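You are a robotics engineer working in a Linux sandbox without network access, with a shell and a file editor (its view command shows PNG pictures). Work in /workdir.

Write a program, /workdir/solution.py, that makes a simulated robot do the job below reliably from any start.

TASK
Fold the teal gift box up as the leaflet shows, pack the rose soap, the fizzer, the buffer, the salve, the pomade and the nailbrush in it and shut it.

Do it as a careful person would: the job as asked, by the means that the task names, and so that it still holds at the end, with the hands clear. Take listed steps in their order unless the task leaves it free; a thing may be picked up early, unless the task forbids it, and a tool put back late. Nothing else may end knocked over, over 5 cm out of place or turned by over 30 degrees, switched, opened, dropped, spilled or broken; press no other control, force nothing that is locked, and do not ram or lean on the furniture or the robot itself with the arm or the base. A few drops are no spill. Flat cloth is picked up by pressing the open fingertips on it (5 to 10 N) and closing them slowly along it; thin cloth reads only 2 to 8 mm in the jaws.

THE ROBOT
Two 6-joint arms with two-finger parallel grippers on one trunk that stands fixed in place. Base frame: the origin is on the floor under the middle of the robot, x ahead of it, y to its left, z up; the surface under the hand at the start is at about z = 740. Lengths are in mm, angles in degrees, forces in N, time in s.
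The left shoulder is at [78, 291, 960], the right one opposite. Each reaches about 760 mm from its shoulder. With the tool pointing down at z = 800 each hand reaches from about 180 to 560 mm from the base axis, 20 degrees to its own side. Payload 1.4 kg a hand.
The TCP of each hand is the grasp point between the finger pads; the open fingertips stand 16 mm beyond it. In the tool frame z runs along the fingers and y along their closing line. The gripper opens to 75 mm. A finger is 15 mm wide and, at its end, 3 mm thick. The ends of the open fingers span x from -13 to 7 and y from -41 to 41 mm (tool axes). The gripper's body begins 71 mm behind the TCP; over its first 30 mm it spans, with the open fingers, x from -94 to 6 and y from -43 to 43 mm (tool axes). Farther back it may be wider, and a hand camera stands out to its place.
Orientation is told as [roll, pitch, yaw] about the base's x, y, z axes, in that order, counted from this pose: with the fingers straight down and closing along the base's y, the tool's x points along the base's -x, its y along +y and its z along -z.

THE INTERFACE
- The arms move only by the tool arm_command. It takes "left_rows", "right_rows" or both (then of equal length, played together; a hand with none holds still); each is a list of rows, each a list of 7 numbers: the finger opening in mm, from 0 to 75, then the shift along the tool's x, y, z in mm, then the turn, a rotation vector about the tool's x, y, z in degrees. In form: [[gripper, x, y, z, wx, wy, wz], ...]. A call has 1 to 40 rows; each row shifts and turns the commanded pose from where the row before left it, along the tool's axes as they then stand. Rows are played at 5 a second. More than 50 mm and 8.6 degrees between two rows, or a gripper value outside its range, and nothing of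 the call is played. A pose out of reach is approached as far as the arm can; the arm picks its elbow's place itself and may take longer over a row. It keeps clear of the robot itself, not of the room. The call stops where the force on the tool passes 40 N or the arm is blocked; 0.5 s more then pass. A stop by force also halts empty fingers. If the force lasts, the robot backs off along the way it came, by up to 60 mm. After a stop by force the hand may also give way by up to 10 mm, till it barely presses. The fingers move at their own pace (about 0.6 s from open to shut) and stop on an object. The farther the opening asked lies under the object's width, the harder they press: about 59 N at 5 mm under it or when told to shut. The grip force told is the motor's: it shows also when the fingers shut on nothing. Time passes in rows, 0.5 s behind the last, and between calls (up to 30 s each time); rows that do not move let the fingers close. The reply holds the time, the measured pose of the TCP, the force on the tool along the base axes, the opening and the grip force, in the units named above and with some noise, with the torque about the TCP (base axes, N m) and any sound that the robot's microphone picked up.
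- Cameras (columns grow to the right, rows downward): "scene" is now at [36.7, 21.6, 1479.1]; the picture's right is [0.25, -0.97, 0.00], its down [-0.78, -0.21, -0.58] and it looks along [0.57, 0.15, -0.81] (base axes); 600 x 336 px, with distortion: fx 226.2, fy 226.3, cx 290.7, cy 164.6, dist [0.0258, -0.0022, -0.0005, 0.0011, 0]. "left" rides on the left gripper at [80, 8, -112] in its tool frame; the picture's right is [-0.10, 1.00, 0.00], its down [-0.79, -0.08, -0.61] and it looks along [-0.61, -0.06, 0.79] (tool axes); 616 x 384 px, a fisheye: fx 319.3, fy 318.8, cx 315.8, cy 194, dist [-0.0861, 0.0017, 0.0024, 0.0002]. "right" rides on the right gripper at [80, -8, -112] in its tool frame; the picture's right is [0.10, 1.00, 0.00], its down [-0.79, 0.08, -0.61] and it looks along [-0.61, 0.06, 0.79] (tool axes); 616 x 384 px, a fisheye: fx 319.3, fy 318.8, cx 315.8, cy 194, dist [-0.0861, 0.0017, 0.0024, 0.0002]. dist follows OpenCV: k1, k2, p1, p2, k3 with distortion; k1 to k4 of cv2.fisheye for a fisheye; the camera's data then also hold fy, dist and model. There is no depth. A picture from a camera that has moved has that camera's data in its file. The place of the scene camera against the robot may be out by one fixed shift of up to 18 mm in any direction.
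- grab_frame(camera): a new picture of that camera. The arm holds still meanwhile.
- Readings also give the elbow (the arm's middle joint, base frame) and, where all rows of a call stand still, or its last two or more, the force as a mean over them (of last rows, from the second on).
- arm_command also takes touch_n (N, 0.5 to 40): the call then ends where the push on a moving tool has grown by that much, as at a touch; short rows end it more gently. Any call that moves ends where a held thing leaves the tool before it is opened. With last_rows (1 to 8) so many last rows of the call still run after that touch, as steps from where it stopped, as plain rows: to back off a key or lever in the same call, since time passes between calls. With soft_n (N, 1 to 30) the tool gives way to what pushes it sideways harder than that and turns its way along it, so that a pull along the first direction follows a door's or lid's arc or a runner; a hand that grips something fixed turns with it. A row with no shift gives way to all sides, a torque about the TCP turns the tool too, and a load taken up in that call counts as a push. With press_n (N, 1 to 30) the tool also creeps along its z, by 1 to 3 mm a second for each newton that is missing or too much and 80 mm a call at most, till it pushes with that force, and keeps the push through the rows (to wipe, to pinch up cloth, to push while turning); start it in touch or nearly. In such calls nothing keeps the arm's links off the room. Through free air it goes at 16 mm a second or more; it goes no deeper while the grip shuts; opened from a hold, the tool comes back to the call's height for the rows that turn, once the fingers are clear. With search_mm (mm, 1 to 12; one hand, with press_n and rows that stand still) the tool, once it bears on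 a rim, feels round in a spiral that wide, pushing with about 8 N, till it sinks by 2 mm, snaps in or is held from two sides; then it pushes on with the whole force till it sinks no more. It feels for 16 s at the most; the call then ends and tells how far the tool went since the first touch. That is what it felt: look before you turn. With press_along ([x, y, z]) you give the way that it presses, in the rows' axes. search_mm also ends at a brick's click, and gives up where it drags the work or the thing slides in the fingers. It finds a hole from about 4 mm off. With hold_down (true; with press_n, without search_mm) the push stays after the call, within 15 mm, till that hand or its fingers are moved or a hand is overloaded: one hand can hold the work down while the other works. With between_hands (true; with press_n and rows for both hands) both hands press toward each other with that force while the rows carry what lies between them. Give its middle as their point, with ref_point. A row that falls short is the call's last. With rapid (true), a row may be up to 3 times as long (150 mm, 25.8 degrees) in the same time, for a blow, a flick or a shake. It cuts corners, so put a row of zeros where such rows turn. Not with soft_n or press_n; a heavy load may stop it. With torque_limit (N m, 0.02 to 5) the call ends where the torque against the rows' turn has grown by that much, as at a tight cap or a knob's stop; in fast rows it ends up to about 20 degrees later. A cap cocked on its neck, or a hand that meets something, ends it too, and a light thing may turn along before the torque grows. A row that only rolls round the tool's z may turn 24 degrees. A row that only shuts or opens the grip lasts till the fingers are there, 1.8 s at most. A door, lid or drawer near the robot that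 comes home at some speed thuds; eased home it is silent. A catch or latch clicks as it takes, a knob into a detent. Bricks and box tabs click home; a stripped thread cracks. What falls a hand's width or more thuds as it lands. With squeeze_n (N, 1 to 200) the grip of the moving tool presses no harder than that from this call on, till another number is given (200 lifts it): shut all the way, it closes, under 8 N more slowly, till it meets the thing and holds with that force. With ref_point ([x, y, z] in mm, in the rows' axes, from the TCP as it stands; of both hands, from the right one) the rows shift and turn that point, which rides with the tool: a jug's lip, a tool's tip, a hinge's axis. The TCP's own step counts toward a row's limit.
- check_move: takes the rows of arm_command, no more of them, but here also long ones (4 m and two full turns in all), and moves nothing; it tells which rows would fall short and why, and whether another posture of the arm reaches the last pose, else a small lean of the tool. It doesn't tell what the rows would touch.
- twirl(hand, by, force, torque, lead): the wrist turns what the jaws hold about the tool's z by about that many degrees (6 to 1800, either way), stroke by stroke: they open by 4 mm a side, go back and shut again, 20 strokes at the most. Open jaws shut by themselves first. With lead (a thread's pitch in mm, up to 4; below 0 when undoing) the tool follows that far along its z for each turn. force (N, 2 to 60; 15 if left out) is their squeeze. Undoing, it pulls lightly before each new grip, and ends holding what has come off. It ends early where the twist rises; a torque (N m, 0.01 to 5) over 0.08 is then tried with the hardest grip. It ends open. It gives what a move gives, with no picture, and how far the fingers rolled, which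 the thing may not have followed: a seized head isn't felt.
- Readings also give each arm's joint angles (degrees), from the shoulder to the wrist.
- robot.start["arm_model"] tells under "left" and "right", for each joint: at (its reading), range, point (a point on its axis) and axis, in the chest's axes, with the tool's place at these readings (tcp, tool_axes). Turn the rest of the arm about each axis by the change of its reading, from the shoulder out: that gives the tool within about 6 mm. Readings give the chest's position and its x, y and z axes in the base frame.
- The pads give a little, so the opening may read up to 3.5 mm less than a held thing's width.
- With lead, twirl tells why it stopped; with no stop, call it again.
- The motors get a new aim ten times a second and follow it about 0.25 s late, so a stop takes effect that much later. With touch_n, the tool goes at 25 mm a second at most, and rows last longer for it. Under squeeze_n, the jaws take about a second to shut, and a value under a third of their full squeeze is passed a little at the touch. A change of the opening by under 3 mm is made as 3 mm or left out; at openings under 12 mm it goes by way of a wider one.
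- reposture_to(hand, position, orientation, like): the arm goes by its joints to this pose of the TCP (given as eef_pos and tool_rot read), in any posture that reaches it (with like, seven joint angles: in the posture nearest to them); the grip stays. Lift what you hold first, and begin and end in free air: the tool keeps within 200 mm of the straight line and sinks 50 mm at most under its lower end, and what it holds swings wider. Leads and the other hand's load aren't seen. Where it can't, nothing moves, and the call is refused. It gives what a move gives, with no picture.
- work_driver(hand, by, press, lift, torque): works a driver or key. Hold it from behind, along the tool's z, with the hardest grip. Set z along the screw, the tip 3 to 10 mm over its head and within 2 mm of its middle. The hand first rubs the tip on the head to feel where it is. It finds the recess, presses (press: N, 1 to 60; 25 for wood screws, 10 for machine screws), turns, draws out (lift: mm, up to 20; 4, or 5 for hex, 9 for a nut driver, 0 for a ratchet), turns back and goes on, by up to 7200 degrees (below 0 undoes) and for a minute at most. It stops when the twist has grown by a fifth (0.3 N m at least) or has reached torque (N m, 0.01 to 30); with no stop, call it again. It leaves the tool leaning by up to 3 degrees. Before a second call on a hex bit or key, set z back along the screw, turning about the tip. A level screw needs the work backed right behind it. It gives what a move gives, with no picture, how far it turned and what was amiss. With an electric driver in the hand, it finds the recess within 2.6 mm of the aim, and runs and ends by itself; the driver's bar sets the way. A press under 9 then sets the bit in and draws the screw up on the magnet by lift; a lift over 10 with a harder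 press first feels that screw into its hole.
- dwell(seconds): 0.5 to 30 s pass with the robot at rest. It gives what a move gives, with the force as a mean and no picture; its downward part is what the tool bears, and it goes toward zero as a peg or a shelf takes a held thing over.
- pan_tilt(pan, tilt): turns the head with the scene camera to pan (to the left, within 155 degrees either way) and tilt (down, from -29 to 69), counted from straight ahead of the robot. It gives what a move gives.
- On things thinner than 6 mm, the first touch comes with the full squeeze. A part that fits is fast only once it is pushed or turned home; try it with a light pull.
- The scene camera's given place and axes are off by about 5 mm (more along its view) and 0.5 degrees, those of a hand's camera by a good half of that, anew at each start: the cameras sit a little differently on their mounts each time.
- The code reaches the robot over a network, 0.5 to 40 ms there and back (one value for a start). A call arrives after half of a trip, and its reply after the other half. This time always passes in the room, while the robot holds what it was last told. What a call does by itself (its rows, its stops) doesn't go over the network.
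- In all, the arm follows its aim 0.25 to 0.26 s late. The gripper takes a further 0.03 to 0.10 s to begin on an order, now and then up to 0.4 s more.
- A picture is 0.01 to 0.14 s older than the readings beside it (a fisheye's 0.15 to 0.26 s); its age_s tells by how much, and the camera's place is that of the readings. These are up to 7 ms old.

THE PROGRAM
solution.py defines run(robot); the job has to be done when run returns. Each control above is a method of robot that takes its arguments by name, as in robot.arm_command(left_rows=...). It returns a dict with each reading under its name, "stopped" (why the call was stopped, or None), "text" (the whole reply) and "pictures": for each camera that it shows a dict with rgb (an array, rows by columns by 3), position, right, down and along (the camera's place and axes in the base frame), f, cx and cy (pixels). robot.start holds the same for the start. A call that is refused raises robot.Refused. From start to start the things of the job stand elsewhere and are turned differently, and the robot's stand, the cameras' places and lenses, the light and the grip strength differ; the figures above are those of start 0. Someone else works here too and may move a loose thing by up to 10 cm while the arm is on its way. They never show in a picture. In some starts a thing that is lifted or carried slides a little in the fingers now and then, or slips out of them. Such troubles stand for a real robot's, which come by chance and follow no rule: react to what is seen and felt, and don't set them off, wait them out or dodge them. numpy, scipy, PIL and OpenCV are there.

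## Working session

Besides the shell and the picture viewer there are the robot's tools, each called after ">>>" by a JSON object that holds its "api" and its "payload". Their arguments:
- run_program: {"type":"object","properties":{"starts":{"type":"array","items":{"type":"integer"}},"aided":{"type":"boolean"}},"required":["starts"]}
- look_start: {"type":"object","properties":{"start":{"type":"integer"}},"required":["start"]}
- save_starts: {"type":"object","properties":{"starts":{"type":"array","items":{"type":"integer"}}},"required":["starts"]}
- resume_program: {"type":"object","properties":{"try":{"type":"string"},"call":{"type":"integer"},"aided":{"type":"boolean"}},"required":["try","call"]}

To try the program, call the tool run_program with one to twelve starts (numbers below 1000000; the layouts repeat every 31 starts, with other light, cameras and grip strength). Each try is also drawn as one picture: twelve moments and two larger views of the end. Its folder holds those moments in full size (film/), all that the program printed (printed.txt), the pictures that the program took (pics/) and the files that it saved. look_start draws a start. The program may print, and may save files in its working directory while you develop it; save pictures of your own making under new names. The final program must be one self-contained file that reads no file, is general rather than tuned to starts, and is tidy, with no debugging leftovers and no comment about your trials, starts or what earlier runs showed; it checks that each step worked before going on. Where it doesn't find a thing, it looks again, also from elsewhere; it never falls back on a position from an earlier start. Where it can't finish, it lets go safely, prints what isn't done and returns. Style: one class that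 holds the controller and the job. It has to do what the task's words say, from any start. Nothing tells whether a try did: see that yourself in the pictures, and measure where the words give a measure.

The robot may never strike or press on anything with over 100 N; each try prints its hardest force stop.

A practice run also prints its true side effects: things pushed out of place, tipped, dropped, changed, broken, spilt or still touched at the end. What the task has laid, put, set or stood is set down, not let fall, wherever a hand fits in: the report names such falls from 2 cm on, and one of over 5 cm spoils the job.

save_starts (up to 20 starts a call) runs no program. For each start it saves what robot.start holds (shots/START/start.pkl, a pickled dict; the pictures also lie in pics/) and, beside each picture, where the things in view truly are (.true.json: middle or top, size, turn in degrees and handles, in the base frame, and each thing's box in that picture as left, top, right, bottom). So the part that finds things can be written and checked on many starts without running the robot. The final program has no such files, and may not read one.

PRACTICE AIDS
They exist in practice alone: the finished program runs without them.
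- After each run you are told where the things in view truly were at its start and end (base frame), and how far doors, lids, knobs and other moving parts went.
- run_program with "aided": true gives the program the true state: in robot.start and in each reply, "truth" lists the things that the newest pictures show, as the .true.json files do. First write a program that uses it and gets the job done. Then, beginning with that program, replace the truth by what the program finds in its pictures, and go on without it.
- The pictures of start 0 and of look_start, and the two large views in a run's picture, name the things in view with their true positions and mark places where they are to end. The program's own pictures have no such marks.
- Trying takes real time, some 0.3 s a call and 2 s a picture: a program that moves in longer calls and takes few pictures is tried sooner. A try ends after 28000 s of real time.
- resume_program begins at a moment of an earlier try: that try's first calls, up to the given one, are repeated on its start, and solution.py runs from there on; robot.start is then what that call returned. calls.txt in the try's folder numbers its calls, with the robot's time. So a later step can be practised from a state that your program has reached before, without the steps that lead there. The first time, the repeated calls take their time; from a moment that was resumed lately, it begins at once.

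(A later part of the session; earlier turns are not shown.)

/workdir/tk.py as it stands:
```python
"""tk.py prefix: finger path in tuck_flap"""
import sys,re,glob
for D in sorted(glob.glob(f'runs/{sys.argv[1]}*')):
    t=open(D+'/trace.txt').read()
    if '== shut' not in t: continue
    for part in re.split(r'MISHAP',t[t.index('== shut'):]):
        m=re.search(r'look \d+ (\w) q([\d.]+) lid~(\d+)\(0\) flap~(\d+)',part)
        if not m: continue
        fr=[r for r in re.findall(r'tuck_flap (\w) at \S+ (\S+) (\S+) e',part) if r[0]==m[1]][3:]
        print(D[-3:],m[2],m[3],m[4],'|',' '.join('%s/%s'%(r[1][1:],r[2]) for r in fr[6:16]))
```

>>> {"api": "run_program", "payload": {"starts": [372,373,375,376,378,379,380,382,384,389,393,401]}}

```text
start 372: the program ran to its end; ended at 2089 s after 1106 calls; force stops 0; side effects: none; picture: runs/113_start372/film.png
truly, at the start (base frame, mm): teal gift box middle [359.0, 27.0, 741.0], turned -3.0 degrees; rose soap middle [613.0, -288.0, 750.0], turned -164.0 degrees; teal gift box inside top [359.0, 28.0, 743.0], turned -3.0 degrees; fizzer middle [375.0, -282.0, 750.0], turned 110.0 degrees; buffer middle [538.0, 492.0, 750.0], turned -153.0 degrees; salve middle [450.0, -396.0, 749.0], turned -7.0 degrees; pomade middle [365.0, 473.0, 749.0], turned -169.0 degrees; nailbrush middle [549.0, 362.0, 750.0], turned -120.0 degrees; teal gift box lid middle [370.0, 234.0, 741.0], turned to 0.0 degrees (shut 90.0, open 0.0); teal gift box left lid wing middle [260.0, 243.0, 741.0], turned to 0.0 degrees (shut 90.0, open 0.0); teal gift box back wall middle [365.0, 133.0, 741.0], turned to -0.0 degrees (shut 90.0, open 0.0); teal gift box left back ear middle [244.0, 139.0, 741.0], turned to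 0.0 degrees (shut 90.0, open 0.0); teal gift box lid flap middle [375.0, 330.0, 741.0], turned to 0.0 degrees (shut 90.0, open 0.0); teal gift box right lid wing middle [481.0, 231.0, 741.0], turned to 0.0 degrees (shut 90.0, open 0.0); teal gift box right back ear middle [486.0, 126.0, 741.0], turned to 0.0 degrees (shut 90.0, open 0.0); teal gift box left side middle [238.0, 33.0, 741.0], turned to 0.0 degrees (shut 90.0, open 0.0)
truly, at the end (base frame, mm): teal gift box middle [392.0, -76.0, 741.0], turned 0.0 degrees; fizzer middle [446.0, -107.0, 753.0], turned -179.0 degrees; buffer middle [444.0, -47.0, 753.0], turned 91.0 degrees; pomade middle [389.0, -42.0, 752.0], turned 71.0 degrees; nailbrush middle [334.0, -46.0, 753.0], turned 90.0 degrees; teal gift box left front ear middle [325.0, -155.0, 766.0], turned to 89.6 degrees (shut 90.0, open 0.0); teal gift box wall top middle [392.0, -155.0, 791.0], turned to 88.2 degrees (shut 90.0, open 0.0); teal gift box front wall middle [392.0, -158.0, 766.0], turned to 89.4 degrees (shut 90.0, open 0.0)
truly, parts that move: teal gift box lid turns from 90 (shut) to 0 (open) degrees: 0 at the start, -0.6 to 94.9 on the way, 94.9 at the end; teal gift box left lid wing turns from 90 (shut) to 0 (open) degrees: 0 at the start, 0 to 159.6 on the way, 91 at the end; teal gift box back wall turns from 90 (shut) to 0 (open) degrees: -0 at the start, -1.2 to 90.6 on the way, 87.6 at the end; teal gift box left back ear turns from 90 (shut) to 0 (open) degrees: 0 at the start, -0.1 to 172 on the way, 89.6 at the end; teal gift box lid flap turns from 90 (shut) to 0 (open) degrees: 0 at the start, 0 to 105.1 on the way, 84.8 at the end; teal gift box right lid wing turns from 90 (shut) to 0 (open) degrees: 0 at the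 start, 0 to 168.1 on the way, 93.5 at the end; teal gift box right back ear turns from 90 (shut) to 0 (open) degrees: 0 at the start, -29.8 to 172 on the way, 89.6 at the end; teal gift box left side turns from 90 (shut) to 0 (open) degrees: 0 at the start, 0 to 127.2 on the way, 89.6 at the end
DONE

start 373: the program ran to its end; ended at 2001 s after 1076 calls; force stops 0; side effects: none; picture: runs/113_start373/film.png
truly, at the start (base frame, mm): teal gift box middle [440.0, -109.0, 741.0], turned 22.0 degrees; rose soap middle [479.0, -383.0, 750.0], turned -119.0 degrees; teal gift box inside top [439.0, -108.0, 743.0], turned 22.0 degrees; fizzer middle [624.0, -328.0, 750.0], turned -133.0 degrees; buffer middle [427.0, 433.0, 750.0], turned 53.0 degrees; salve middle [380.0, -403.0, 749.0], turned -34.0 degrees; pomade middle [630.0, 305.0, 749.0], turned -141.0 degrees; nailbrush middle [409.0, 315.0, 750.0], turned -110.0 degrees; teal gift box left side middle [327.0, -154.0, 741.0], turned to 0.0 degrees (shut 90.0, open 0.0); teal gift box left front ear middle [367.0, -254.0, 741.0], turned to -0.0 degrees (shut 90.0, open 0.0); teal gift box front wall middle [479.0, -208.0, 741.0], turned to -0.0 degrees (shut 90.0, open 0.0); teal gift box left back ear middle [288.0, -55.0, 741.0], turned to 0.0 degrees (shut 90.0, open 0.0); teal gift box wall top middle [489.0, -234.0, 741.0], turned to -0.0 degrees (shut 90.0, open 0.0); teal gift box inner wall middle [499.0, -260.0, 741.0], turned to -0.0 degrees (shut 90.0, open 0.0); teal gift box back wall middle [401.0, -11.0, 741.0], turned to -0.0 degrees (shut 90.0, open 0.0); teal gift box right side middle [552.0, -65.0, 741.0], turned to 0.0 degrees (shut 90.0, open 0.0)
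truly, at the end (base frame, mm): teal gift box middle [392.0, -83.0, 741.0], turned -1.0 degrees; teal gift box inside top [392.0, -81.0, 743.0], turned -1.0 degrees; buffer middle [446.0, -59.0, 753.0], turned -91.0 degrees; pomade middle [391.0, -50.0, 752.0], turned 39.0 degrees; nailbrush middle [334.0, -54.0, 753.0], turned 89.0 degrees; teal gift box left front ear middle [324.0, -161.0, 766.0], turned to 89.6 degrees (shut 90.0, open 0.0); teal gift box wall top middle [391.0, -162.0, 791.0], turned to 87.8 degrees (shut 90.0, open 0.0); teal gift box front wall middle [391.0, -165.0, 766.0], turned to 89.4 degrees (shut 90.0, open 0.0); teal gift box inner wall middle [391.0, -158.0, 767.0], turned to 91.3 degrees (shut 90.0, open 0.0); teal gift box lid flap middle [391.0, -153.0, 767.0], turned to 85.9 degrees (shut 90.0, open 0.0)
truly, parts that move: teal gift box left side turns from 90 (shut) to 0 (open) degrees: 0 at the start, 0 to 135.2 on the way, 89.2 at the end; teal gift box left front ear turns from 90 (shut) to 0 (open) degrees: -0 at the start, -1.7 to 143.4 on the way, 89.6 at the end; teal gift box front wall turns from 90 (shut) to 0 (open) degrees: -0 at the start, -0.7 to 92.3 on the way, 89.4 at the end; teal gift box left back ear turns from 90 (shut) to 0 (open) degrees: 0 at the start, -1.7 to 172 on the way, 89.5 at the end; teal gift box wall top turns from 90 (shut) to 0 (open) degrees: -0 at the start, -0.4 to 89.4 on the way, 87.8 at the end; teal gift box inner wall turns from 90 (shut) to 0 (open) degrees: -0 at the start, -0 to 126.9 on the way, 91.3 at the end; teal gift box back wall turns from 90 (shut) to 0 (open) degrees: -0 at the start, -1.1 to 90.6 on the way, 87.5 at the end; teal gift box right side turns from 90 (shut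) to 0 (open) degrees: 0 at the start, 0 to 143.7 on the way, 89.2 at the end
DONE

start 375: the program ran to its end; ended at 2102 s after 1131 calls; force stops 0; side effects: none; picture: runs/113_start375/film.png
truly, at the start (base frame, mm): teal gift box middle [457.0, -39.0, 741.0], turned 1.0 degrees; rose soap middle [442.0, -327.0, 750.0], turned -135.0 degrees; teal gift box inside top [457.0, -37.0, 743.0], turned 1.0 degrees; fizzer middle [333.0, -246.0, 750.0], turned -84.0 degrees; buffer middle [387.0, 479.0, 750.0], turned 117.0 degrees; salve middle [661.0, 78.0, 749.0], turned -34.0 degrees; pomade middle [304.0, 354.0, 749.0], turned 120.0 degrees; nailbrush middle [409.0, 345.0, 750.0], turned -128.0 degrees; teal gift box left lid wing middle [341.0, 169.0, 741.0], turned to 0.0 degrees (shut 90.0, open 0.0); teal gift box lid flap middle [449.0, 265.0, 741.0], turned to 0.0 degrees (shut 90.0, open 0.0); teal gift box lid middle [451.0, 168.0, 741.0], turned to 0.0 degrees (shut 90.0, open 0.0); teal gift box left back ear middle [333.0, 64.0, 741.0], turned to 0.0 degrees (shut 90.0, open 0.0); teal gift box back wall middle [454.0, 67.0, 741.0], turned to -0.0 degrees (shut 90.0, open 0.0); teal gift box right lid wing middle [562.0, 174.0, 741.0], turned to 0.0 degrees (shut 90.0, open 0.0); teal gift box inner wall middle [461.0, -200.0, 741.0], turned to 0.0 degrees (shut 90.0, open 0.0); teal gift box left side middle [336.0, -42.0, 741.0], turned to 0.0 degrees (shut 90.0, open 0.0)
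truly, at the end (base frame, mm): teal gift box middle [390.0, -83.0, 741.0], turned 0.0 degrees; teal gift box inside top [390.0, -81.0, 743.0], turned 0.0 degrees; buffer middle [439.0, -55.0, 753.0], turned -90.0 degrees; salve middle [331.0, -120.0, 752.0], turned -5.0 degrees; pomade middle [385.0, -53.0, 752.0], turned 121.0 degrees; nailbrush middle [329.0, -59.0, 753.0], turned 90.0 degrees; teal gift box left front ear middle [323.0, -162.0, 766.0], turned to 89.6 degrees (shut 90.0, open 0.0); teal gift box wall top middle [390.0, -162.0, 791.0], turned to 88.2 degrees (shut 90.0, open 0.0); teal gift box front wall middle [390.0, -165.0, 766.0], turned to 89.4 degrees (shut 90.0, open 0.0); teal gift box inner wall middle [390.0, -158.0, 767.0], turned to 91.0 degrees (shut 90.0, open 0.0)
truly, parts that move: teal gift box left lid wing turns from 90 (shut) to 0 (open) degrees: 0 at the start, 0 to 161.9 on the way, 93.3 at the end; teal gift box lid flap turns from 90 (shut) to 0 (open) degrees: 0 at the start, 0 to 100.9 on the way, 84.8 at the end; teal gift box lid turns from 90 (shut) to 0 (open) degrees: 0 at the start, -0.6 to 94.9 on the way, 94.9 at the end; teal gift box left back ear turns from 90 (shut) to 0 (open) degrees: 0 at the start, -9.4 to 172 on the way, 89.5 at the end; teal gift box back wall turns from 90 (shut) to 0 (open) degrees: -0 at the start, -0.3 to 90.6 on the way, 87.6 at the end; teal gift box right lid wing turns from 90 (shut) to 0 (open) degrees: 0 at the start, 0 to 165.3 on the way, 94.2 at the end; teal gift box inner wall turns from 90 (shut) to 0 (open) degrees: 0 at the start, 0 to 126.8 on the way, 91 at the end; teal gift box left side turns from 90 (shut) to 0 (open) degrees: 0 at the start, 0 to 139.1 on the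 way, 89.2 at the end
DONE

start 376: the program ran to its end; ended at 1989 s after 1047 calls; force stops 1, the hardest at 40 N; side effects: none; picture: runs/113_start376/film.png
truly, at the start (base frame, mm): teal gift box middle [370.0, -33.0, 741.0], turned 6.0 degrees; rose soap middle [366.0, -306.0, 750.0], turned 145.0 degrees; teal gift box inside top [370.0, -31.0, 743.0], turned 6.0 degrees; fizzer middle [271.0, -266.0, 750.0], turned 46.0 degrees; buffer middle [625.0, 332.0, 750.0], turned -147.0 degrees; salve middle [535.0, -290.0, 749.0], turned 146.0 degrees; pomade middle [495.0, 450.0, 749.0], turned -69.0 degrees; nailbrush middle [412.0, 462.0, 750.0], turned 131.0 degrees; teal gift box left lid wing middle [237.0, 165.0, 741.0], turned to 0.0 degrees (shut 90.0, open 0.0); teal gift box lid middle [348.0, 173.0, 741.0], turned to 0.0 degrees (shut 90.0, open 0.0); teal gift box back wall middle [359.0, 73.0, 741.0], turned to -0.0 degrees (shut 90.0, open 0.0); teal gift box left back ear middle [238.0, 60.0, 741.0], turned to 0.0 degrees (shut 90.0, open 0.0); teal gift box lid flap middle [338.0, 269.0, 741.0], turned to 0.0 degrees (shut 90.0, open 0.0); teal gift box right lid wing middle [458.0, 188.0, 741.0], turned to 0.0 degrees (shut 90.0, open 0.0); teal gift box right back ear middle [479.0, 85.0, 741.0], turned to 0.0 degrees (shut 90.0, open 0.0); teal gift box left side middle [249.0, -46.0, 741.0], turned to 0.0 degrees (shut 90.0, open 0.0)
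truly, at the end (base frame, mm): teal gift box middle [382.0, -83.0, 741.0], turned 0.0 degrees; rose soap middle [379.0, -116.0, 753.0], turned -90.0 degrees; teal gift box inside top [382.0, -81.0, 743.0], turned 0.0 degrees; buffer middle [437.0, -57.0, 753.0], turned 90.0 degrees; pomade middle [380.0, -52.0, 752.0], turned -99.0 degrees; nailbrush middle [326.0, -56.0, 753.0], turned 89.0 degrees; teal gift box left front ear middle [316.0, -162.0, 766.0], turned to 89.6 degrees (shut 90.0, open 0.0); teal gift box wall top middle [383.0, -162.0, 791.0], turned to 87.5 degrees (shut 90.0, open 0.0); teal gift box front wall middle [383.0, -165.0, 766.0], turned to 89.4 degrees (shut 90.0, open 0.0); teal gift box inner wall middle [383.0, -158.0, 767.0], turned to 91.6 degrees (shut 90.0, open 0.0); teal gift box lid flap middle [383.0, -153.0, 768.0], turned to 86.2 degrees (shut 90.0, open 0.0)
truly, parts that move: teal gift box left lid wing turns from 90 (shut) to 0 (open) degrees: 0 at the start, 0 to 165.7 on the way, 90.1 at the end; teal gift box lid turns from 90 (shut) to 0 (open) degrees: 0 at the start, -0.5 to 93.4 on the way, 93.4 at the end; teal gift box back wall turns from 90 (shut) to 0 (open) degrees: -0 at the start, -0.4 to 90.6 on the way, 87.5 at the end; teal gift box left back ear turns from 90 (shut) to 0 (open) degrees: 0 at the start, -11.6 to 172 on the way, 89.5 at the end; teal gift box lid flap turns from 90 (shut) to 0 (open) degrees: 0 at the start, 0 to 104.1 on the way, 86.2 at the end; teal gift box right lid wing turns from 90 (shut) to 0 (open) degrees: 0 at the start, 0 to 167.6 on the way, 91.3 at the end; teal gift box right back ear turns from 90 (shut) to 0 (open) degrees: 0 at the start, -17.8 to 172 on the way, 89.5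 at the end; teal gift box left side turns from 90 (shut) to 0 (open) degrees: 0 at the start, 0 to 140.1 on the way, 89.4 at the end
DONE 189 heed: stopped (right hand): th

start 378: the program ran to its end; ended at 2252 s after 1210 calls; force stops 0; side effects: none; picture: runs/113_start378/film.png
truly, at the start (base frame, mm): teal gift box middle [511.0, -13.0, 741.0], turned 39.0 degrees; rose soap middle [574.0, -257.0, 750.0], turned -83.0 degrees; teal gift box inside top [510.0, -11.0, 743.0], turned 39.0 degrees; fizzer middle [617.0, -390.0, 750.0], turned 33.0 degrees; buffer middle [708.0, 405.0, 750.0], turned -138.0 degrees; salve middle [491.0, -360.0, 749.0], turned 77.0 degrees; pomade middle [430.0, 360.0, 749.0], turned -123.0 degrees; nailbrush middle [607.0, 370.0, 750.0], turned -174.0 degrees; teal gift box lid middle [382.0, 149.0, 741.0], turned to -0.0 degrees (shut 90.0, open 0.0); teal gift box lid flap middle [322.0, 225.0, 741.0], turned to 0.0 degrees (shut 90.0, open 0.0); teal gift box left lid wing middle [293.0, 83.0, 741.0], turned to 0.0 degrees (shut 90.0, open 0.0); teal gift box right lid wing middle [466.0, 221.0, 741.0], turned to 0.0 degrees (shut 90.0, open 0.0); teal gift box back wall middle [445.0, 70.0, 741.0], turned to -0.0 degrees (shut 90.0, open 0.0); teal gift box left back ear middle [351.0, -5.0, 741.0], turned to 0.0 degrees (shut 90.0, open 0.0); teal gift box right back ear middle [540.0, 146.0, 741.0], turned to 0.0 degrees (shut 90.0, open 0.0); teal gift box left side middle [417.0, -88.0, 741.0], turned to 0.0 degrees (shut 90.0, open 0.0)
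truly, at the end (base frame, mm): teal gift box middle [430.0, -81.0, 741.0], turned 0.0 degrees; teal gift box inside top [430.0, -79.0, 743.0], turned 0.0 degrees; buffer middle [489.0, -58.0, 753.0], turned 89.0 degrees; pomade middle [426.0, -49.0, 752.0], turned 148.0 degrees; nailbrush middle [372.0, -55.0, 753.0], turned 89.0 degrees; teal gift box left front ear middle [362.0, -159.0, 766.0], turned to 89.6 degrees (shut 90.0, open 0.0); teal gift box wall top middle [429.0, -159.0, 791.0], turned to 88.9 degrees (shut 90.0, open 0.0); teal gift box front wall middle [429.0, -162.0, 766.0], turned to 89.4 degrees (shut 90.0, open 0.0)
truly, parts that move: teal gift box lid turns from 90 (shut) to 0 (open) degrees: -0 at the start, -0.6 to 93.7 on the way, 93.7 at the end; teal gift box lid flap turns from 90 (shut) to 0 (open) degrees: 0 at the start, 0 to 101.8 on the way, 86 at the end; teal gift box left lid wing turns from 90 (shut) to 0 (open) degrees: 0 at the start, 0 to 165.5 on the way, 88.6 at the end; teal gift box right lid wing turns from 90 (shut) to 0 (open) degrees: 0 at the start, 0 to 164.9 on the way, 88.9 at the end; teal gift box back wall turns from 90 (shut) to 0 (open) degrees: -0 at the start, -0.4 to 90.6 on the way, 87.5 at the end; teal gift box left back ear turns from 90 (shut) to 0 (open) degrees: 0 at the start, -6.5 to 172 on the way, 89.5 at the end; teal gift box right back ear turns from 90 (shut) to 0 (open) degrees: 0 at the start, -18.5 to 172 on the way, 89.5 at the end; teal gift box left side turns from 90 (shut) to 0 (open) degrees: 0 at the start, 0 to 137.8 on the way, 89.3 at the end
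DONE

start 379: the program ran to its end; ended at 2076 s after 1123 calls; force stops 0; side effects: none; picture: runs/113_start379/film.png
truly, at the start (base frame, mm): teal gift box middle [453.0, -171.0, 741.0], turned 4.0 degrees; rose soap middle [469.0, -539.0, 750.0], turned -176.0 degrees; teal gift box inside top [453.0, -169.0, 743.0], turned 4.0 degrees; fizzer middle [365.0, -419.0, 750.0], turned 22.0 degrees; buffer middle [492.0, 322.0, 750.0], turned 159.0 degrees; salve middle [614.0, -381.0, 749.0], turned 98.0 degrees; pomade middle [570.0, 242.0, 749.0], turned 159.0 degrees; nailbrush middle [403.0, 222.0, 750.0], turned -142.0 degrees; teal gift box left front ear middle [340.0, -286.0, 741.0], turned to -0.0 degrees (shut 90.0, open 0.0); teal gift box left side middle [332.0, -179.0, 741.0], turned to 0.0 degrees (shut 90.0, open 0.0); teal gift box front wall middle [460.0, -277.0, 741.0], turned to -0.0 degrees (shut 90.0, open 0.0); teal gift box wall top middle [462.0, -305.0, 741.0], turned to -0.0 degrees (shut 90.0, open 0.0); teal gift box left back ear middle [326.0, -73.0, 741.0], turned to 0.0 degrees (shut 90.0, open 0.0); teal gift box inner wall middle [464.0, -332.0, 741.0], turned to -0.0 degrees (shut 90.0, open 0.0); teal gift box back wall middle [446.0, -65.0, 741.0], turned to -0.0 degrees (shut 90.0, open 0.0); teal gift box right front ear middle [581.0, -270.0, 741.0], turned to -0.0 degrees (shut 90.0, open 0.0)
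truly, at the end (base frame, mm): teal gift box middle [395.0, -74.0, 741.0], turned 0.0 degrees; teal gift box inside top [395.0, -72.0, 743.0], turned 0.0 degrees; buffer middle [450.0, -48.0, 753.0], turned 90.0 degrees; pomade middle [393.0, -37.0, 752.0], turned 98.0 degrees; nailbrush middle [337.0, -51.0, 753.0], turned 90.0 degrees; teal gift box left front ear middle [327.0, -152.0, 766.0], turned to 89.6 degrees (shut 90.0, open 0.0); teal gift box wall top middle [395.0, -152.0, 791.0], turned to 88.3 degrees (shut 90.0, open 0.0); teal gift box front wall middle [395.0, -156.0, 766.0], turned to 89.4 degrees (shut 90.0, open 0.0)
truly, parts that move: teal gift box left front ear turns from 90 (shut) to 0 (open) degrees: -0 at the start, -9.5 to 146.5 on the way, 89.6 at the end; teal gift box left side turns from 90 (shut) to 0 (open) degrees: 0 at the start, 0 to 139.2 on the way, 89.3 at the end; teal gift box front wall turns from 90 (shut) to 0 (open) degrees: -0 at the start, -0.7 to 92.2 on the way, 89.4 at the end; teal gift box wall top turns from 90 (shut) to 0 (open) degrees: -0 at the start, -0.5 to 89.8 on the way, 88.3 at the end; teal gift box left back ear turns from 90 (shut) to 0 (open) degrees: 0 at the start, -9.4 to 172 on the way, 89.5 at the end; teal gift box inner wall turns from 90 (shut) to 0 (open) degrees: -0 at the start, -0 to 126.8 on the way, 90.8 at the end; teal gift box back wall turns from 90 (shut) to 0 (open) degrees: -0 at the start, -0.4 to 90.6 on the way, 87.5 at the end; teal gift box right front ear turns from 90 (shut) to 0 (open) degrees: -0 at the start, -17.8 to 146.4 on the way, 89.6 at the end
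DONE 879 check_hold: the buffer is not held

start 380: the program ran to its end; ended at 2130 s after 1147 calls; force stops 2, the hardest at 40 N; side effects: none; picture: runs/113_start380/film.png
truly, at the start (base frame, mm): teal gift box middle [361.0, -159.0, 741.0], turned 12.0 degrees; rose soap middle [417.0, -534.0, 750.0], turned -49.0 degrees; teal gift box inside top [360.0, -157.0, 743.0], turned 12.0 degrees; fizzer middle [477.0, -420.0, 750.0], turned 103.0 degrees; buffer middle [576.0, 133.0, 750.0], turned 14.0 degrees; salve middle [292.0, -421.0, 749.0], turned -53.0 degrees; pomade middle [491.0, 120.0, 749.0], turned 1.0 degrees; nailbrush middle [370.0, 280.0, 750.0], turned -53.0 degrees; teal gift box left front ear middle [264.0, -288.0, 741.0], turned to -0.0 degrees (shut 90.0, open 0.0); teal gift box left side middle [242.0, -183.0, 741.0], turned to 0.0 degrees (shut 90.0, open 0.0); teal gift box front wall middle [382.0, -263.0, 741.0], turned to -0.0 degrees (shut 90.0, open 0.0); teal gift box wall top middle [388.0, -290.0, 741.0], turned to -0.0 degrees (shut 90.0, open 0.0); teal gift box inner wall middle [393.0, -317.0, 741.0], turned to -0.0 degrees (shut 90.0, open 0.0); teal gift box left back ear middle [221.0, -80.0, 741.0], turned to 0.0 degrees (shut 90.0, open 0.0); teal gift box right front ear middle [501.0, -240.0, 741.0], turned to -0.0 degrees (shut 90.0, open 0.0); teal gift box back wall middle [339.0, -55.0, 741.0], turned to -0.0 degrees (shut 90.0, open 0.0)
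truly, at the end (base frame, mm): teal gift box middle [383.0, -82.0, 741.0], turned 0.0 degrees; teal gift box inside top [383.0, -80.0, 743.0], turned 0.0 degrees; buffer middle [438.0, -61.0, 753.0], turned -90.0 degrees; pomade middle [380.0, -55.0, 752.0], turned -59.0 degrees; nailbrush middle [327.0, -57.0, 753.0], turned -90.0 degrees; teal gift box left front ear middle [316.0, -161.0, 766.0], turned to 89.6 degrees (shut 90.0, open 0.0); teal gift box wall top middle [383.0, -160.0, 791.0], turned to 87.8 degrees (shut 90.0, open 0.0); teal gift box front wall middle [383.0, -164.0, 766.0], turned to 89.4 degrees (shut 90.0, open 0.0); teal gift box inner wall middle [383.0, -156.0, 767.0], turned to 91.4 degrees (shut 90.0, open 0.0); teal gift box lid flap middle [383.0, -152.0, 767.0], turned to 85.9 degrees (shut 90.0, open 0.0)
truly, parts that move: teal gift box left front ear turns from 90 (shut) to 0 (open) degrees: -0 at the start, -4.9 to 146.3 on the way, 89.6 at the end; teal gift box left side turns from 90 (shut) to 0 (open) degrees: 0 at the start, 0 to 137 on the way, 89.2 at the end; teal gift box front wall turns from 90 (shut) to 0 (open) degrees: -0 at the start, -1.1 to 92.8 on the way, 89.4 at the end; teal gift box wall top turns from 90 (shut) to 0 (open) degrees: -0 at the start, -0.6 to 89.3 on the way, 87.8 at the end; teal gift box inner wall turns from 90 (shut) to 0 (open) degrees: -0 at the start, -0 to 125.9 on the way, 91.4 at the end; teal gift box left back ear turns from 90 (shut) to 0 (open) degrees: 0 at the start, -4.9 to 172 on the way, 89.5 at the end; teal gift box right front ear turns from 90 (shut) to 0 (open) degrees: -0 at the start, -16.7 to 146.9 on the way, 89.6 at the end; teal gift box back wall turns from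 90 (shut) to 0 (open) degrees: -0 at the start, -0.5 to 90.6 on the way, 87.5 at the end
DONE 693 heed: force at 40 N (the readi; 724 heed: force at 40 N (the readi

start 382: the program ran to its end; ended at 2024 s after 1098 calls; force stops 1, the hardest at 40 N; side effects: none; picture: runs/113_start382/film.png
truly, at the start (base frame, mm): teal gift box middle [471.0, -52.0, 741.0], turned -9.0 degrees; rose soap middle [390.0, -304.0, 750.0], turned -53.0 degrees; teal gift box inside top [472.0, -50.0, 743.0], turned -9.0 degrees; fizzer middle [511.0, -359.0, 750.0], turned -167.0 degrees; buffer middle [384.0, 385.0, 750.0], turned 15.0 degrees; salve middle [306.0, -256.0, 749.0], turned 145.0 degrees; pomade middle [472.0, 298.0, 749.0], turned 13.0 degrees; nailbrush middle [600.0, 347.0, 750.0], turned -52.0 degrees; teal gift box left back ear middle [368.0, 71.0, 741.0], turned to 0.0 degrees (shut 90.0, open 0.0); teal gift box left lid wing middle [394.0, 173.0, 741.0], turned to 0.0 degrees (shut 90.0, open 0.0); teal gift box left front ear middle [336.0, -139.0, 741.0], turned to -0.0 degrees (shut 90.0, open 0.0); teal gift box left side middle [352.0, -33.0, 741.0], turned to 0.0 degrees (shut 90.0, open 0.0); teal gift box back wall middle [487.0, 54.0, 741.0], turned to -0.0 degrees (shut 90.0, open 0.0); teal gift box lid middle [503.0, 153.0, 741.0], turned to 0.0 degrees (shut 90.0, open 0.0); teal gift box front wall middle [455.0, -157.0, 741.0], turned to -0.0 degrees (shut 90.0, open 0.0); teal gift box wall top middle [451.0, -184.0, 741.0], turned to -0.0 degrees (shut 90.0, open 0.0)
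truly, at the end (base frame, mm): teal gift box middle [391.0, -76.0, 741.0], turned 0.0 degrees; teal gift box inside top [391.0, -74.0, 743.0], turned 0.0 degrees; buffer middle [443.0, -54.0, 753.0], turned -90.0 degrees; pomade middle [388.0, -47.0, 752.0], turned 11.0 degrees; nailbrush middle [332.0, -45.0, 753.0], turned -91.0 degrees; teal gift box left front ear middle [323.0, -154.0, 766.0], turned to 89.6 degrees (shut 90.0, open 0.0); teal gift box wall top middle [390.0, -154.0, 791.0], turned to 89.0 degrees (shut 90.0, open 0.0); teal gift box front wall middle [390.0, -158.0, 766.0], turned to 89.4 degrees (shut 90.0, open 0.0); teal gift box inner wall middle [390.0, -151.0, 767.0], turned to 90.2 degrees (shut 90.0, open 0.0)
truly, parts that move: teal gift box left back ear turns from 90 (shut) to 0 (open) degrees: 0 at the start, -11.9 to 172 on the way, 89.5 at the end; teal gift box left lid wing turns from 90 (shut) to 0 (open) degrees: 0 at the start, 0 to 162.9 on the way, 90.1 at the end; teal gift box left front ear turns from 90 (shut) to 0 (open) degrees: -0 at the start, -11.9 to 144.4 on the way, 89.6 at the end; teal gift box left side turns from 90 (shut) to 0 (open) degrees: 0 at the start, 0 to 140.3 on the way, 89.3 at the end; teal gift box back wall turns from 90 (shut) to 0 (open) degrees: -0 at the start, -1 to 90.6 on the way, 87.6 at the end; teal gift box lid turns from 90 (shut) to 0 (open) degrees: 0 at the start, -0.6 to 94.9 on the way, 94.9 at the end; teal gift box front wall turns from 90 (shut) to 0 (open) degrees: -0 at the start, -0.9 to 92.8 on the way, 89.4 at the end; teal gift box wall top turns from 90 (shut) to 0 (open) degrees: -0 at the start, -0.9 to 90.5 on the way, 89 at the end
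DONE 239 heed: force at 40 N (the readi; 930 check_hold: the fizzer is not held

start 384: the program ran to its end; ended at 2213 s after 1197 calls; force stops 0; side effects: none; picture: runs/113_start384/film.png
truly, at the start (base frame, mm): teal gift box middle [499.0, -114.0, 741.0], turned 19.0 degrees; rose soap middle [381.0, -390.0, 750.0], turned -98.0 degrees; teal gift box inside top [499.0, -113.0, 743.0], turned 19.0 degrees; fizzer middle [679.0, -433.0, 750.0], turned 132.0 degrees; buffer middle [654.0, 161.0, 750.0], turned 159.0 degrees; salve middle [331.0, -245.0, 749.0], turned 129.0 degrees; pomade middle [343.0, 252.0, 749.0], turned 152.0 degrees; nailbrush middle [443.0, 278.0, 750.0], turned 61.0 degrees; teal gift box left lid wing middle [327.0, 49.0, 741.0], turned to 0.0 degrees (shut 90.0, open 0.0); teal gift box lid flap middle [401.0, 173.0, 741.0], turned to 0.0 degrees (shut 90.0, open 0.0); teal gift box lid middle [433.0, 82.0, 741.0], turned to 0.0 degrees (shut 90.0, open 0.0); teal gift box left side middle [385.0, -153.0, 741.0], turned to 0.0 degrees (shut 90.0, open 0.0); teal gift box left back ear middle [351.0, -53.0, 741.0], turned to 0.0 degrees (shut 90.0, open 0.0); teal gift box back wall middle [465.0, -14.0, 741.0], turned to -0.0 degrees (shut 90.0, open 0.0); teal gift box left front ear middle [419.0, -255.0, 741.0], turned to -0.0 degrees (shut 90.0, open 0.0); teal gift box right lid wing middle [537.0, 121.0, 741.0], turned to 0.0 degrees (shut 90.0, open 0.0)
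truly, at the end (base frame, mm): teal gift box middle [405.0, -80.0, 741.0], turned 0.0 degrees; teal gift box inside top [405.0, -78.0, 743.0], turned 0.0 degrees; buffer middle [458.0, -49.0, 753.0], turned 90.0 degrees; pomade middle [404.0, -45.0, 752.0], turned -28.0 degrees; nailbrush middle [348.0, -54.0, 753.0], turned -90.0 degrees; teal gift box left front ear middle [337.0, -158.0, 766.0], turned to 89.6 degrees (shut 90.0, open 0.0); teal gift box wall top middle [405.0, -159.0, 791.0], turned to 88.0 degrees (shut 90.0, open 0.0); teal gift box front wall middle [405.0, -162.0, 766.0], turned to 89.4 degrees (shut 90.0, open 0.0); teal gift box inner wall middle [405.0, -155.0, 767.0], turned to 91.2 degrees (shut 90.0, open 0.0); teal gift box lid flap middle [405.0, -150.0, 768.0], turned to 86.3 degrees (shut 90.0, open 0.0)
truly, parts that move: teal gift box left lid wing turns from 90 (shut) to 0 (open) degrees: 0 at the start, 0 to 164.4 on the way, 92.2 at the end; teal gift box lid flap turns from 90 (shut) to 0 (open) degrees: 0 at the start, 0 to 101.6 on the way, 86.3 at the end; teal gift box lid turns from 90 (shut) to 0 (open) degrees: 0 at the start, -0.6 to 93.4 on the way, 93.4 at the end; teal gift box left side turns from 90 (shut) to 0 (open) degrees: 0 at the start, 0 to 134.7 on the way, 89.4 at the end; teal gift box left back ear turns from 90 (shut) to 0 (open) degrees: 0 at the start, -1 to 172 on the way, 89.5 at the end; teal gift box back wall turns from 90 (shut) to 0 (open) degrees: -0 at the start, -0.3 to 90.6 on the way, 87.5 at the end; teal gift box left front ear turns from 90 (shut) to 0 (open) degrees: -0 at the start, -1 to 143.3 on the way, 89.6 at the end; teal gift box right lid wing turns from 90 (shut) to 0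 (open) degrees: 0 at the start, 0 to 168.4 on the way, 93.2 at the end
DONE 991 pack_item: the box is not where it ; 1052 pack_item: the box is not where it

start 389: the program ran to its end; ended at 2176 s after 1170 calls; force stops 0; side effects: none; picture: runs/113_start389/film.png
truly, at the start (base frame, mm): teal gift box middle [460.0, -58.0, 741.0], turned -9.0 degrees; rose soap middle [344.0, -332.0, 750.0], turned 90.0 degrees; teal gift box inside top [460.0, -56.0, 743.0], turned -9.0 degrees; fizzer middle [609.0, -259.0, 750.0], turned 14.0 degrees; buffer middle [435.0, 316.0, 750.0], turned -31.0 degrees; salve middle [548.0, -398.0, 749.0], turned -157.0 degrees; pomade middle [750.0, 245.0, 749.0], turned -99.0 degrees; nailbrush middle [309.0, 229.0, 750.0], turned 114.0 degrees; teal gift box left lid wing middle [383.0, 167.0, 741.0], turned to 0.0 degrees (shut 90.0, open 0.0); teal gift box left back ear middle [357.0, 65.0, 741.0], turned to 0.0 degrees (shut 90.0, open 0.0); teal gift box left side middle [340.0, -39.0, 741.0], turned to 0.0 degrees (shut 90.0, open 0.0); teal gift box lid middle [492.0, 147.0, 741.0], turned to 0.0 degrees (shut 90.0, open 0.0); teal gift box back wall middle [477.0, 47.0, 741.0], turned to -0.0 degrees (shut 90.0, open 0.0); teal gift box lid flap middle [507.0, 242.0, 741.0], turned to 0.0 degrees (shut 90.0, open 0.0); teal gift box left front ear middle [324.0, -145.0, 741.0], turned to -0.0 degrees (shut 90.0, open 0.0); teal gift box right lid wing middle [602.0, 133.0, 741.0], turned to 0.0 degrees (shut 90.0, open 0.0)
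truly, at the end (base frame, mm): teal gift box middle [390.0, -66.0, 741.0], turned 0.0 degrees; teal gift box inside top [390.0, -64.0, 743.0], turned 0.0 degrees; buffer middle [441.0, -42.0, 753.0], turned -91.0 degrees; pomade middle [387.0, -34.0, 752.0], turned 81.0 degrees; nailbrush middle [332.0, -39.0, 753.0], turned 89.0 degrees; teal gift box left front ear middle [323.0, -145.0, 766.0], turned to 89.6 degrees (shut 90.0, open 0.0); teal gift box wall top middle [390.0, -144.0, 791.0], turned to 87.9 degrees (shut 90.0, open 0.0); teal gift box front wall middle [390.0, -148.0, 766.0], turned to 89.4 degrees (shut 90.0, open 0.0); teal gift box inner wall middle [390.0, -141.0, 767.0], turned to 91.3 degrees (shut 90.0, open 0.0)
truly, parts that move: teal gift box left lid wing turns from 90 (shut) to 0 (open) degrees: 0 at the start, 0 to 164.5 on the way, 89.5 at the end; teal gift box left back ear turns from 90 (shut) to 0 (open) degrees: 0 at the start, -1 to 172 on the way, 89.5 at the end; teal gift box left side turns from 90 (shut) to 0 (open) degrees: 0 at the start, 0 to 134.2 on the way, 89.2 at the end; teal gift box lid turns from 90 (shut) to 0 (open) degrees: 0 at the start, -0.6 to 93.8 on the way, 93.8 at the end; teal gift box back wall turns from 90 (shut) to 0 (open) degrees: -0 at the start, -0.3 to 90.6 on the way, 87.5 at the end; teal gift box lid flap turns from 90 (shut) to 0 (open) degrees: 0 at the start, 0 to 104 on the way, 85.9 at the end; teal gift box left front ear turns from 90 (shut) to 0 (open) degrees: -0 at the start, -1 to 145.6 on the way, 89.6 at the end; teal gift box right lid wing turns from 90 (shut) to 0 (open) degrees: 0 at the start, 0 to 165.8 on the way, 93.4 at the end
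DONE 95 inspect: the nailbrush is not whe

start 393: the program ran to its end; ended at 2229 s after 1157 calls; force stops 0; side effects: none; picture: runs/113_start393/film.png
truly, at the start (base frame, mm): teal gift box middle [424.0, -57.0, 741.0], turned 14.0 degrees; rose soap middle [290.0, -409.0, 750.0], turned -100.0 degrees; teal gift box inside top [423.0, -55.0, 743.0], turned 14.0 degrees; buffer middle [432.0, 324.0, 750.0], turned 82.0 degrees; salve middle [365.0, -339.0, 749.0], turned 76.0 degrees; pomade middle [294.0, 325.0, 749.0], turned 81.0 degrees; nailbrush middle [393.0, 405.0, 750.0], turned -23.0 degrees; teal gift box left lid wing middle [266.0, 121.0, 741.0], turned to 0.0 degrees (shut 90.0, open 0.0); teal gift box left side middle [306.0, -86.0, 741.0], turned to 0.0 degrees (shut 90.0, open 0.0); teal gift box left front ear middle [331.0, -190.0, 741.0], turned to -0.0 degrees (shut 90.0, open 0.0); teal gift box left back ear middle [281.0, 17.0, 741.0], turned to 0.0 degrees (shut 90.0, open 0.0); teal gift box lid middle [375.0, 144.0, 741.0], turned to 0.0 degrees (shut 90.0, open 0.0); teal gift box back wall middle [399.0, 46.0, 741.0], turned to -0.0 degrees (shut 90.0, open 0.0); teal gift box front wall middle [449.0, -160.0, 741.0], turned to -0.0 degrees (shut 90.0, open 0.0); teal gift box wall top middle [455.0, -187.0, 741.0], turned to -0.0 degrees (shut 90.0, open 0.0); teal gift box inner wall middle [462.0, -214.0, 741.0], turned to -0.0 degrees (shut 90.0, open 0.0)
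truly, at the end (base frame, mm): teal gift box middle [383.0, -77.0, 741.0], turned 0.0 degrees; teal gift box inside top [383.0, -76.0, 743.0], turned 0.0 degrees; buffer middle [437.0, -55.0, 753.0], turned -90.0 degrees; pomade middle [382.0, -43.0, 752.0], turned 81.0 degrees; nailbrush middle [328.0, -52.0, 753.0], turned -90.0 degrees; teal gift box left front ear middle [316.0, -156.0, 766.0], turned to 89.6 degrees (shut 90.0, open 0.0); teal gift box wall top middle [383.0, -156.0, 791.0], turned to 87.9 degrees (shut 90.0, open 0.0); teal gift box front wall middle [383.0, -159.0, 766.0], turned to 89.4 degrees (shut 90.0, open 0.0); teal gift box inner wall middle [383.0, -152.0, 767.0], turned to 91.3 degrees (shut 90.0, open 0.0); teal gift box lid flap middle [383.0, -148.0, 768.0], turned to 86.3 degrees (shut 90.0, open 0.0)
truly, parts that move: teal gift box left lid wing turns from 90 (shut) to 0 (open) degrees: 0 at the start, 0 to 165.1 on the way, 92.6 at the end; teal gift box left side turns from 90 (shut) to 0 (open) degrees: 0 at the start, 0 to 141.9 on the way, 89.2 at the end; teal gift box left front ear turns from 90 (shut) to 0 (open) degrees: -0 at the start, -15.3 to 145.2 on the way, 89.6 at the end; teal gift box left back ear turns from 90 (shut) to 0 (open) degrees: 0 at the start, -15.3 to 172 on the way, 89.5 at the end; teal gift box lid turns from 90 (shut) to 0 (open) degrees: 0 at the start, -0.6 to 93.4 on the way, 93.4 at the end; teal gift box back wall turns from 90 (shut) to 0 (open) degrees: -0 at the start, -0.6 to 90.6 on the way, 87.5 at the end; teal gift box front wall turns from 90 (shut) to 0 (open) degrees: -0 at the start, -0.5 to 92.4 on the way, 89.4 at the end; teal gift box wall top turns from 90 (shut)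 to 0 (open) degrees: -0 at the start, -0.4 to 89.4 on the way, 87.9 at the end
DONE

start 401: the program ran to its end; ended at 2163 s after 1152 calls; force stops 0; side effects: none; picture: runs/113_start401/film.png
truly, at the start (base frame, mm): teal gift box middle [417.0, -123.0, 741.0], turned 2.0 degrees; rose soap middle [292.0, -339.0, 750.0], turned 51.0 degrees; teal gift box inside top [417.0, -121.0, 743.0], turned 2.0 degrees; fizzer middle [405.0, -369.0, 750.0], turned -40.0 degrees; buffer middle [558.0, 159.0, 750.0], turned -54.0 degrees; salve middle [665.0, -253.0, 749.0], turned -148.0 degrees; pomade middle [323.0, 267.0, 749.0], turned -31.0 degrees; nailbrush middle [469.0, 305.0, 750.0], turned 12.0 degrees; teal gift box left front ear middle [300.0, -234.0, 741.0], turned to -0.0 degrees (shut 90.0, open 0.0); teal gift box front wall middle [421.0, -229.0, 741.0], turned to -0.0 degrees (shut 90.0, open 0.0); teal gift box left side middle [296.0, -127.0, 741.0], turned to 0.0 degrees (shut 90.0, open 0.0); teal gift box wall top middle [421.0, -257.0, 741.0], turned to -0.0 degrees (shut 90.0, open 0.0); teal gift box inner wall middle [422.0, -285.0, 741.0], turned to -0.0 degrees (shut 90.0, open 0.0); teal gift box left lid wing middle [300.0, 84.0, 741.0], turned to 0.0 degrees (shut 90.0, open 0.0); teal gift box left back ear middle [293.0, -21.0, 741.0], turned to 0.0 degrees (shut 90.0, open 0.0); teal gift box back wall middle [414.0, -17.0, 741.0], turned to -0.0 degrees (shut 90.0, open 0.0)
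truly, at the end (base frame, mm): teal gift box middle [392.0, -82.0, 741.0], turned 0.0 degrees; teal gift box inside top [392.0, -80.0, 743.0], turned 0.0 degrees; buffer middle [447.0, -54.0, 753.0], turned -91.0 degrees; pomade middle [389.0, -50.0, 752.0], turned -119.0 degrees; nailbrush middle [334.0, -56.0, 753.0], turned -91.0 degrees; teal gift box left front ear middle [324.0, -160.0, 766.0], turned to 89.6 degrees (shut 90.0, open 0.0); teal gift box wall top middle [391.0, -161.0, 791.0], turned to 88.0 degrees (shut 90.0, open 0.0); teal gift box front wall middle [391.0, -164.0, 766.0], turned to 89.4 degrees (shut 90.0, open 0.0); teal gift box inner wall middle [391.0, -157.0, 767.0], turned to 91.2 degrees (shut 90.0, open 0.0); teal gift box lid flap middle [391.0, -152.0, 766.0], turned to 85.7 degrees (shut 90.0, open 0.0)
truly, parts that move: teal gift box left front ear turns from 90 (shut) to 0 (open) degrees: -0 at the start, -8.1 to 146.9 on the way, 89.6 at the end; teal gift box front wall turns from 90 (shut) to 0 (open) degrees: -0 at the start, -0.6 to 93 on the way, 89.4 at the end; teal gift box left side turns from 90 (shut) to 0 (open) degrees: 0 at the start, 0 to 139.9 on the way, 89.2 at the end; teal gift box wall top turns from 90 (shut) to 0 (open) degrees: -0 at the start, -0.9 to 89.1 on the way, 88 at the end; teal gift box inner wall turns from 90 (shut) to 0 (open) degrees: -0 at the start, -0 to 126.1 on the way, 91.2 at the end; teal gift box left lid wing turns from 90 (shut) to 0 (open) degrees: 0 at the start, 0 to 162.9 on the way, 92.6 at the end; teal gift box left back ear turns from 90 (shut) to 0 (open) degrees: 0 at the start, -8 to 172 on the way, 89.5 at the end; teal gift box back wall turns from 90 (shut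) to 0 (open) degrees: -0 at the start, -0.8 to 90.6 on the way, 87.5 at the end
DONE 188 inspect: the buffer is not where
```

```bash
cd /workdir && python3 ends.py 113 && cat ends.py && python3 tk.py 113 2>&1 | tail -30
```

```text
"""ends.py prefix: last scene view and last close-up of each try"""
import sys,glob,cv2,numpy as np,re
T=[]
for d in sorted(glob.glob(f'runs/{sys.argv[1]}*')):
    s=cv2.imread(sorted(glob.glob(d+'/film/*.png'))[-1]); H,W=s.shape[:2]
    P=sorted([p for p in glob.glob(d+'/pics/*.png') if 'scene' not in p],key=lambda p:int(re.search(r'/(\d+)_[a-z]+\.png',p)[1]))
    a=cv2.resize(s[int(.17*H):int(.75*H),int(.1*W):int(.9*W)],(400,160),interpolation=cv2.INTER_AREA)
    b=cv2.resize(cv2.imread(P[-1])[::-1,::-1][60:,0:616],(400,210),interpolation=cv2.INTER_AREA)
    im=np.vstack([a,b]); cv2.putText(im,d.split('start')[1],(4,18),0,.6,(0,255,255),2); T.append(im)
while len(T)%4: T.append(0*T[0])
cv2.imwrite('v/a.png',np.vstack([np.hstack(T[i:i+4]) for i in range(0,len(T),4)]))
372 0.87 64 53 | 67/88 66/90 64/93 63/94 66/62
373 0.88 64 57 | 67/91 70/62
375 0.83 64 52 | 67/90 68/70 62/93 68/64
376 0.77 66 54 | 66/92 65/93 68/64
378 0.91 64 53 | 67/91 70/62
379 0.90 65 56 | 69/93 68/93 72/62
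380 0.86 65 57 | 69/90 67/92 70/62
382 0.75 64 52 | 72/89 71/90 69/92 68/92 67/92 69/62
384 0.66 63 51 | 68/89 67/90 65/94 68/62
389 0.90 64 53 | 67/92 65/92 68/63
393 0.88 65 53 | 69/93 67/94 70/63
401 0.79 64 54 | 70/63
```

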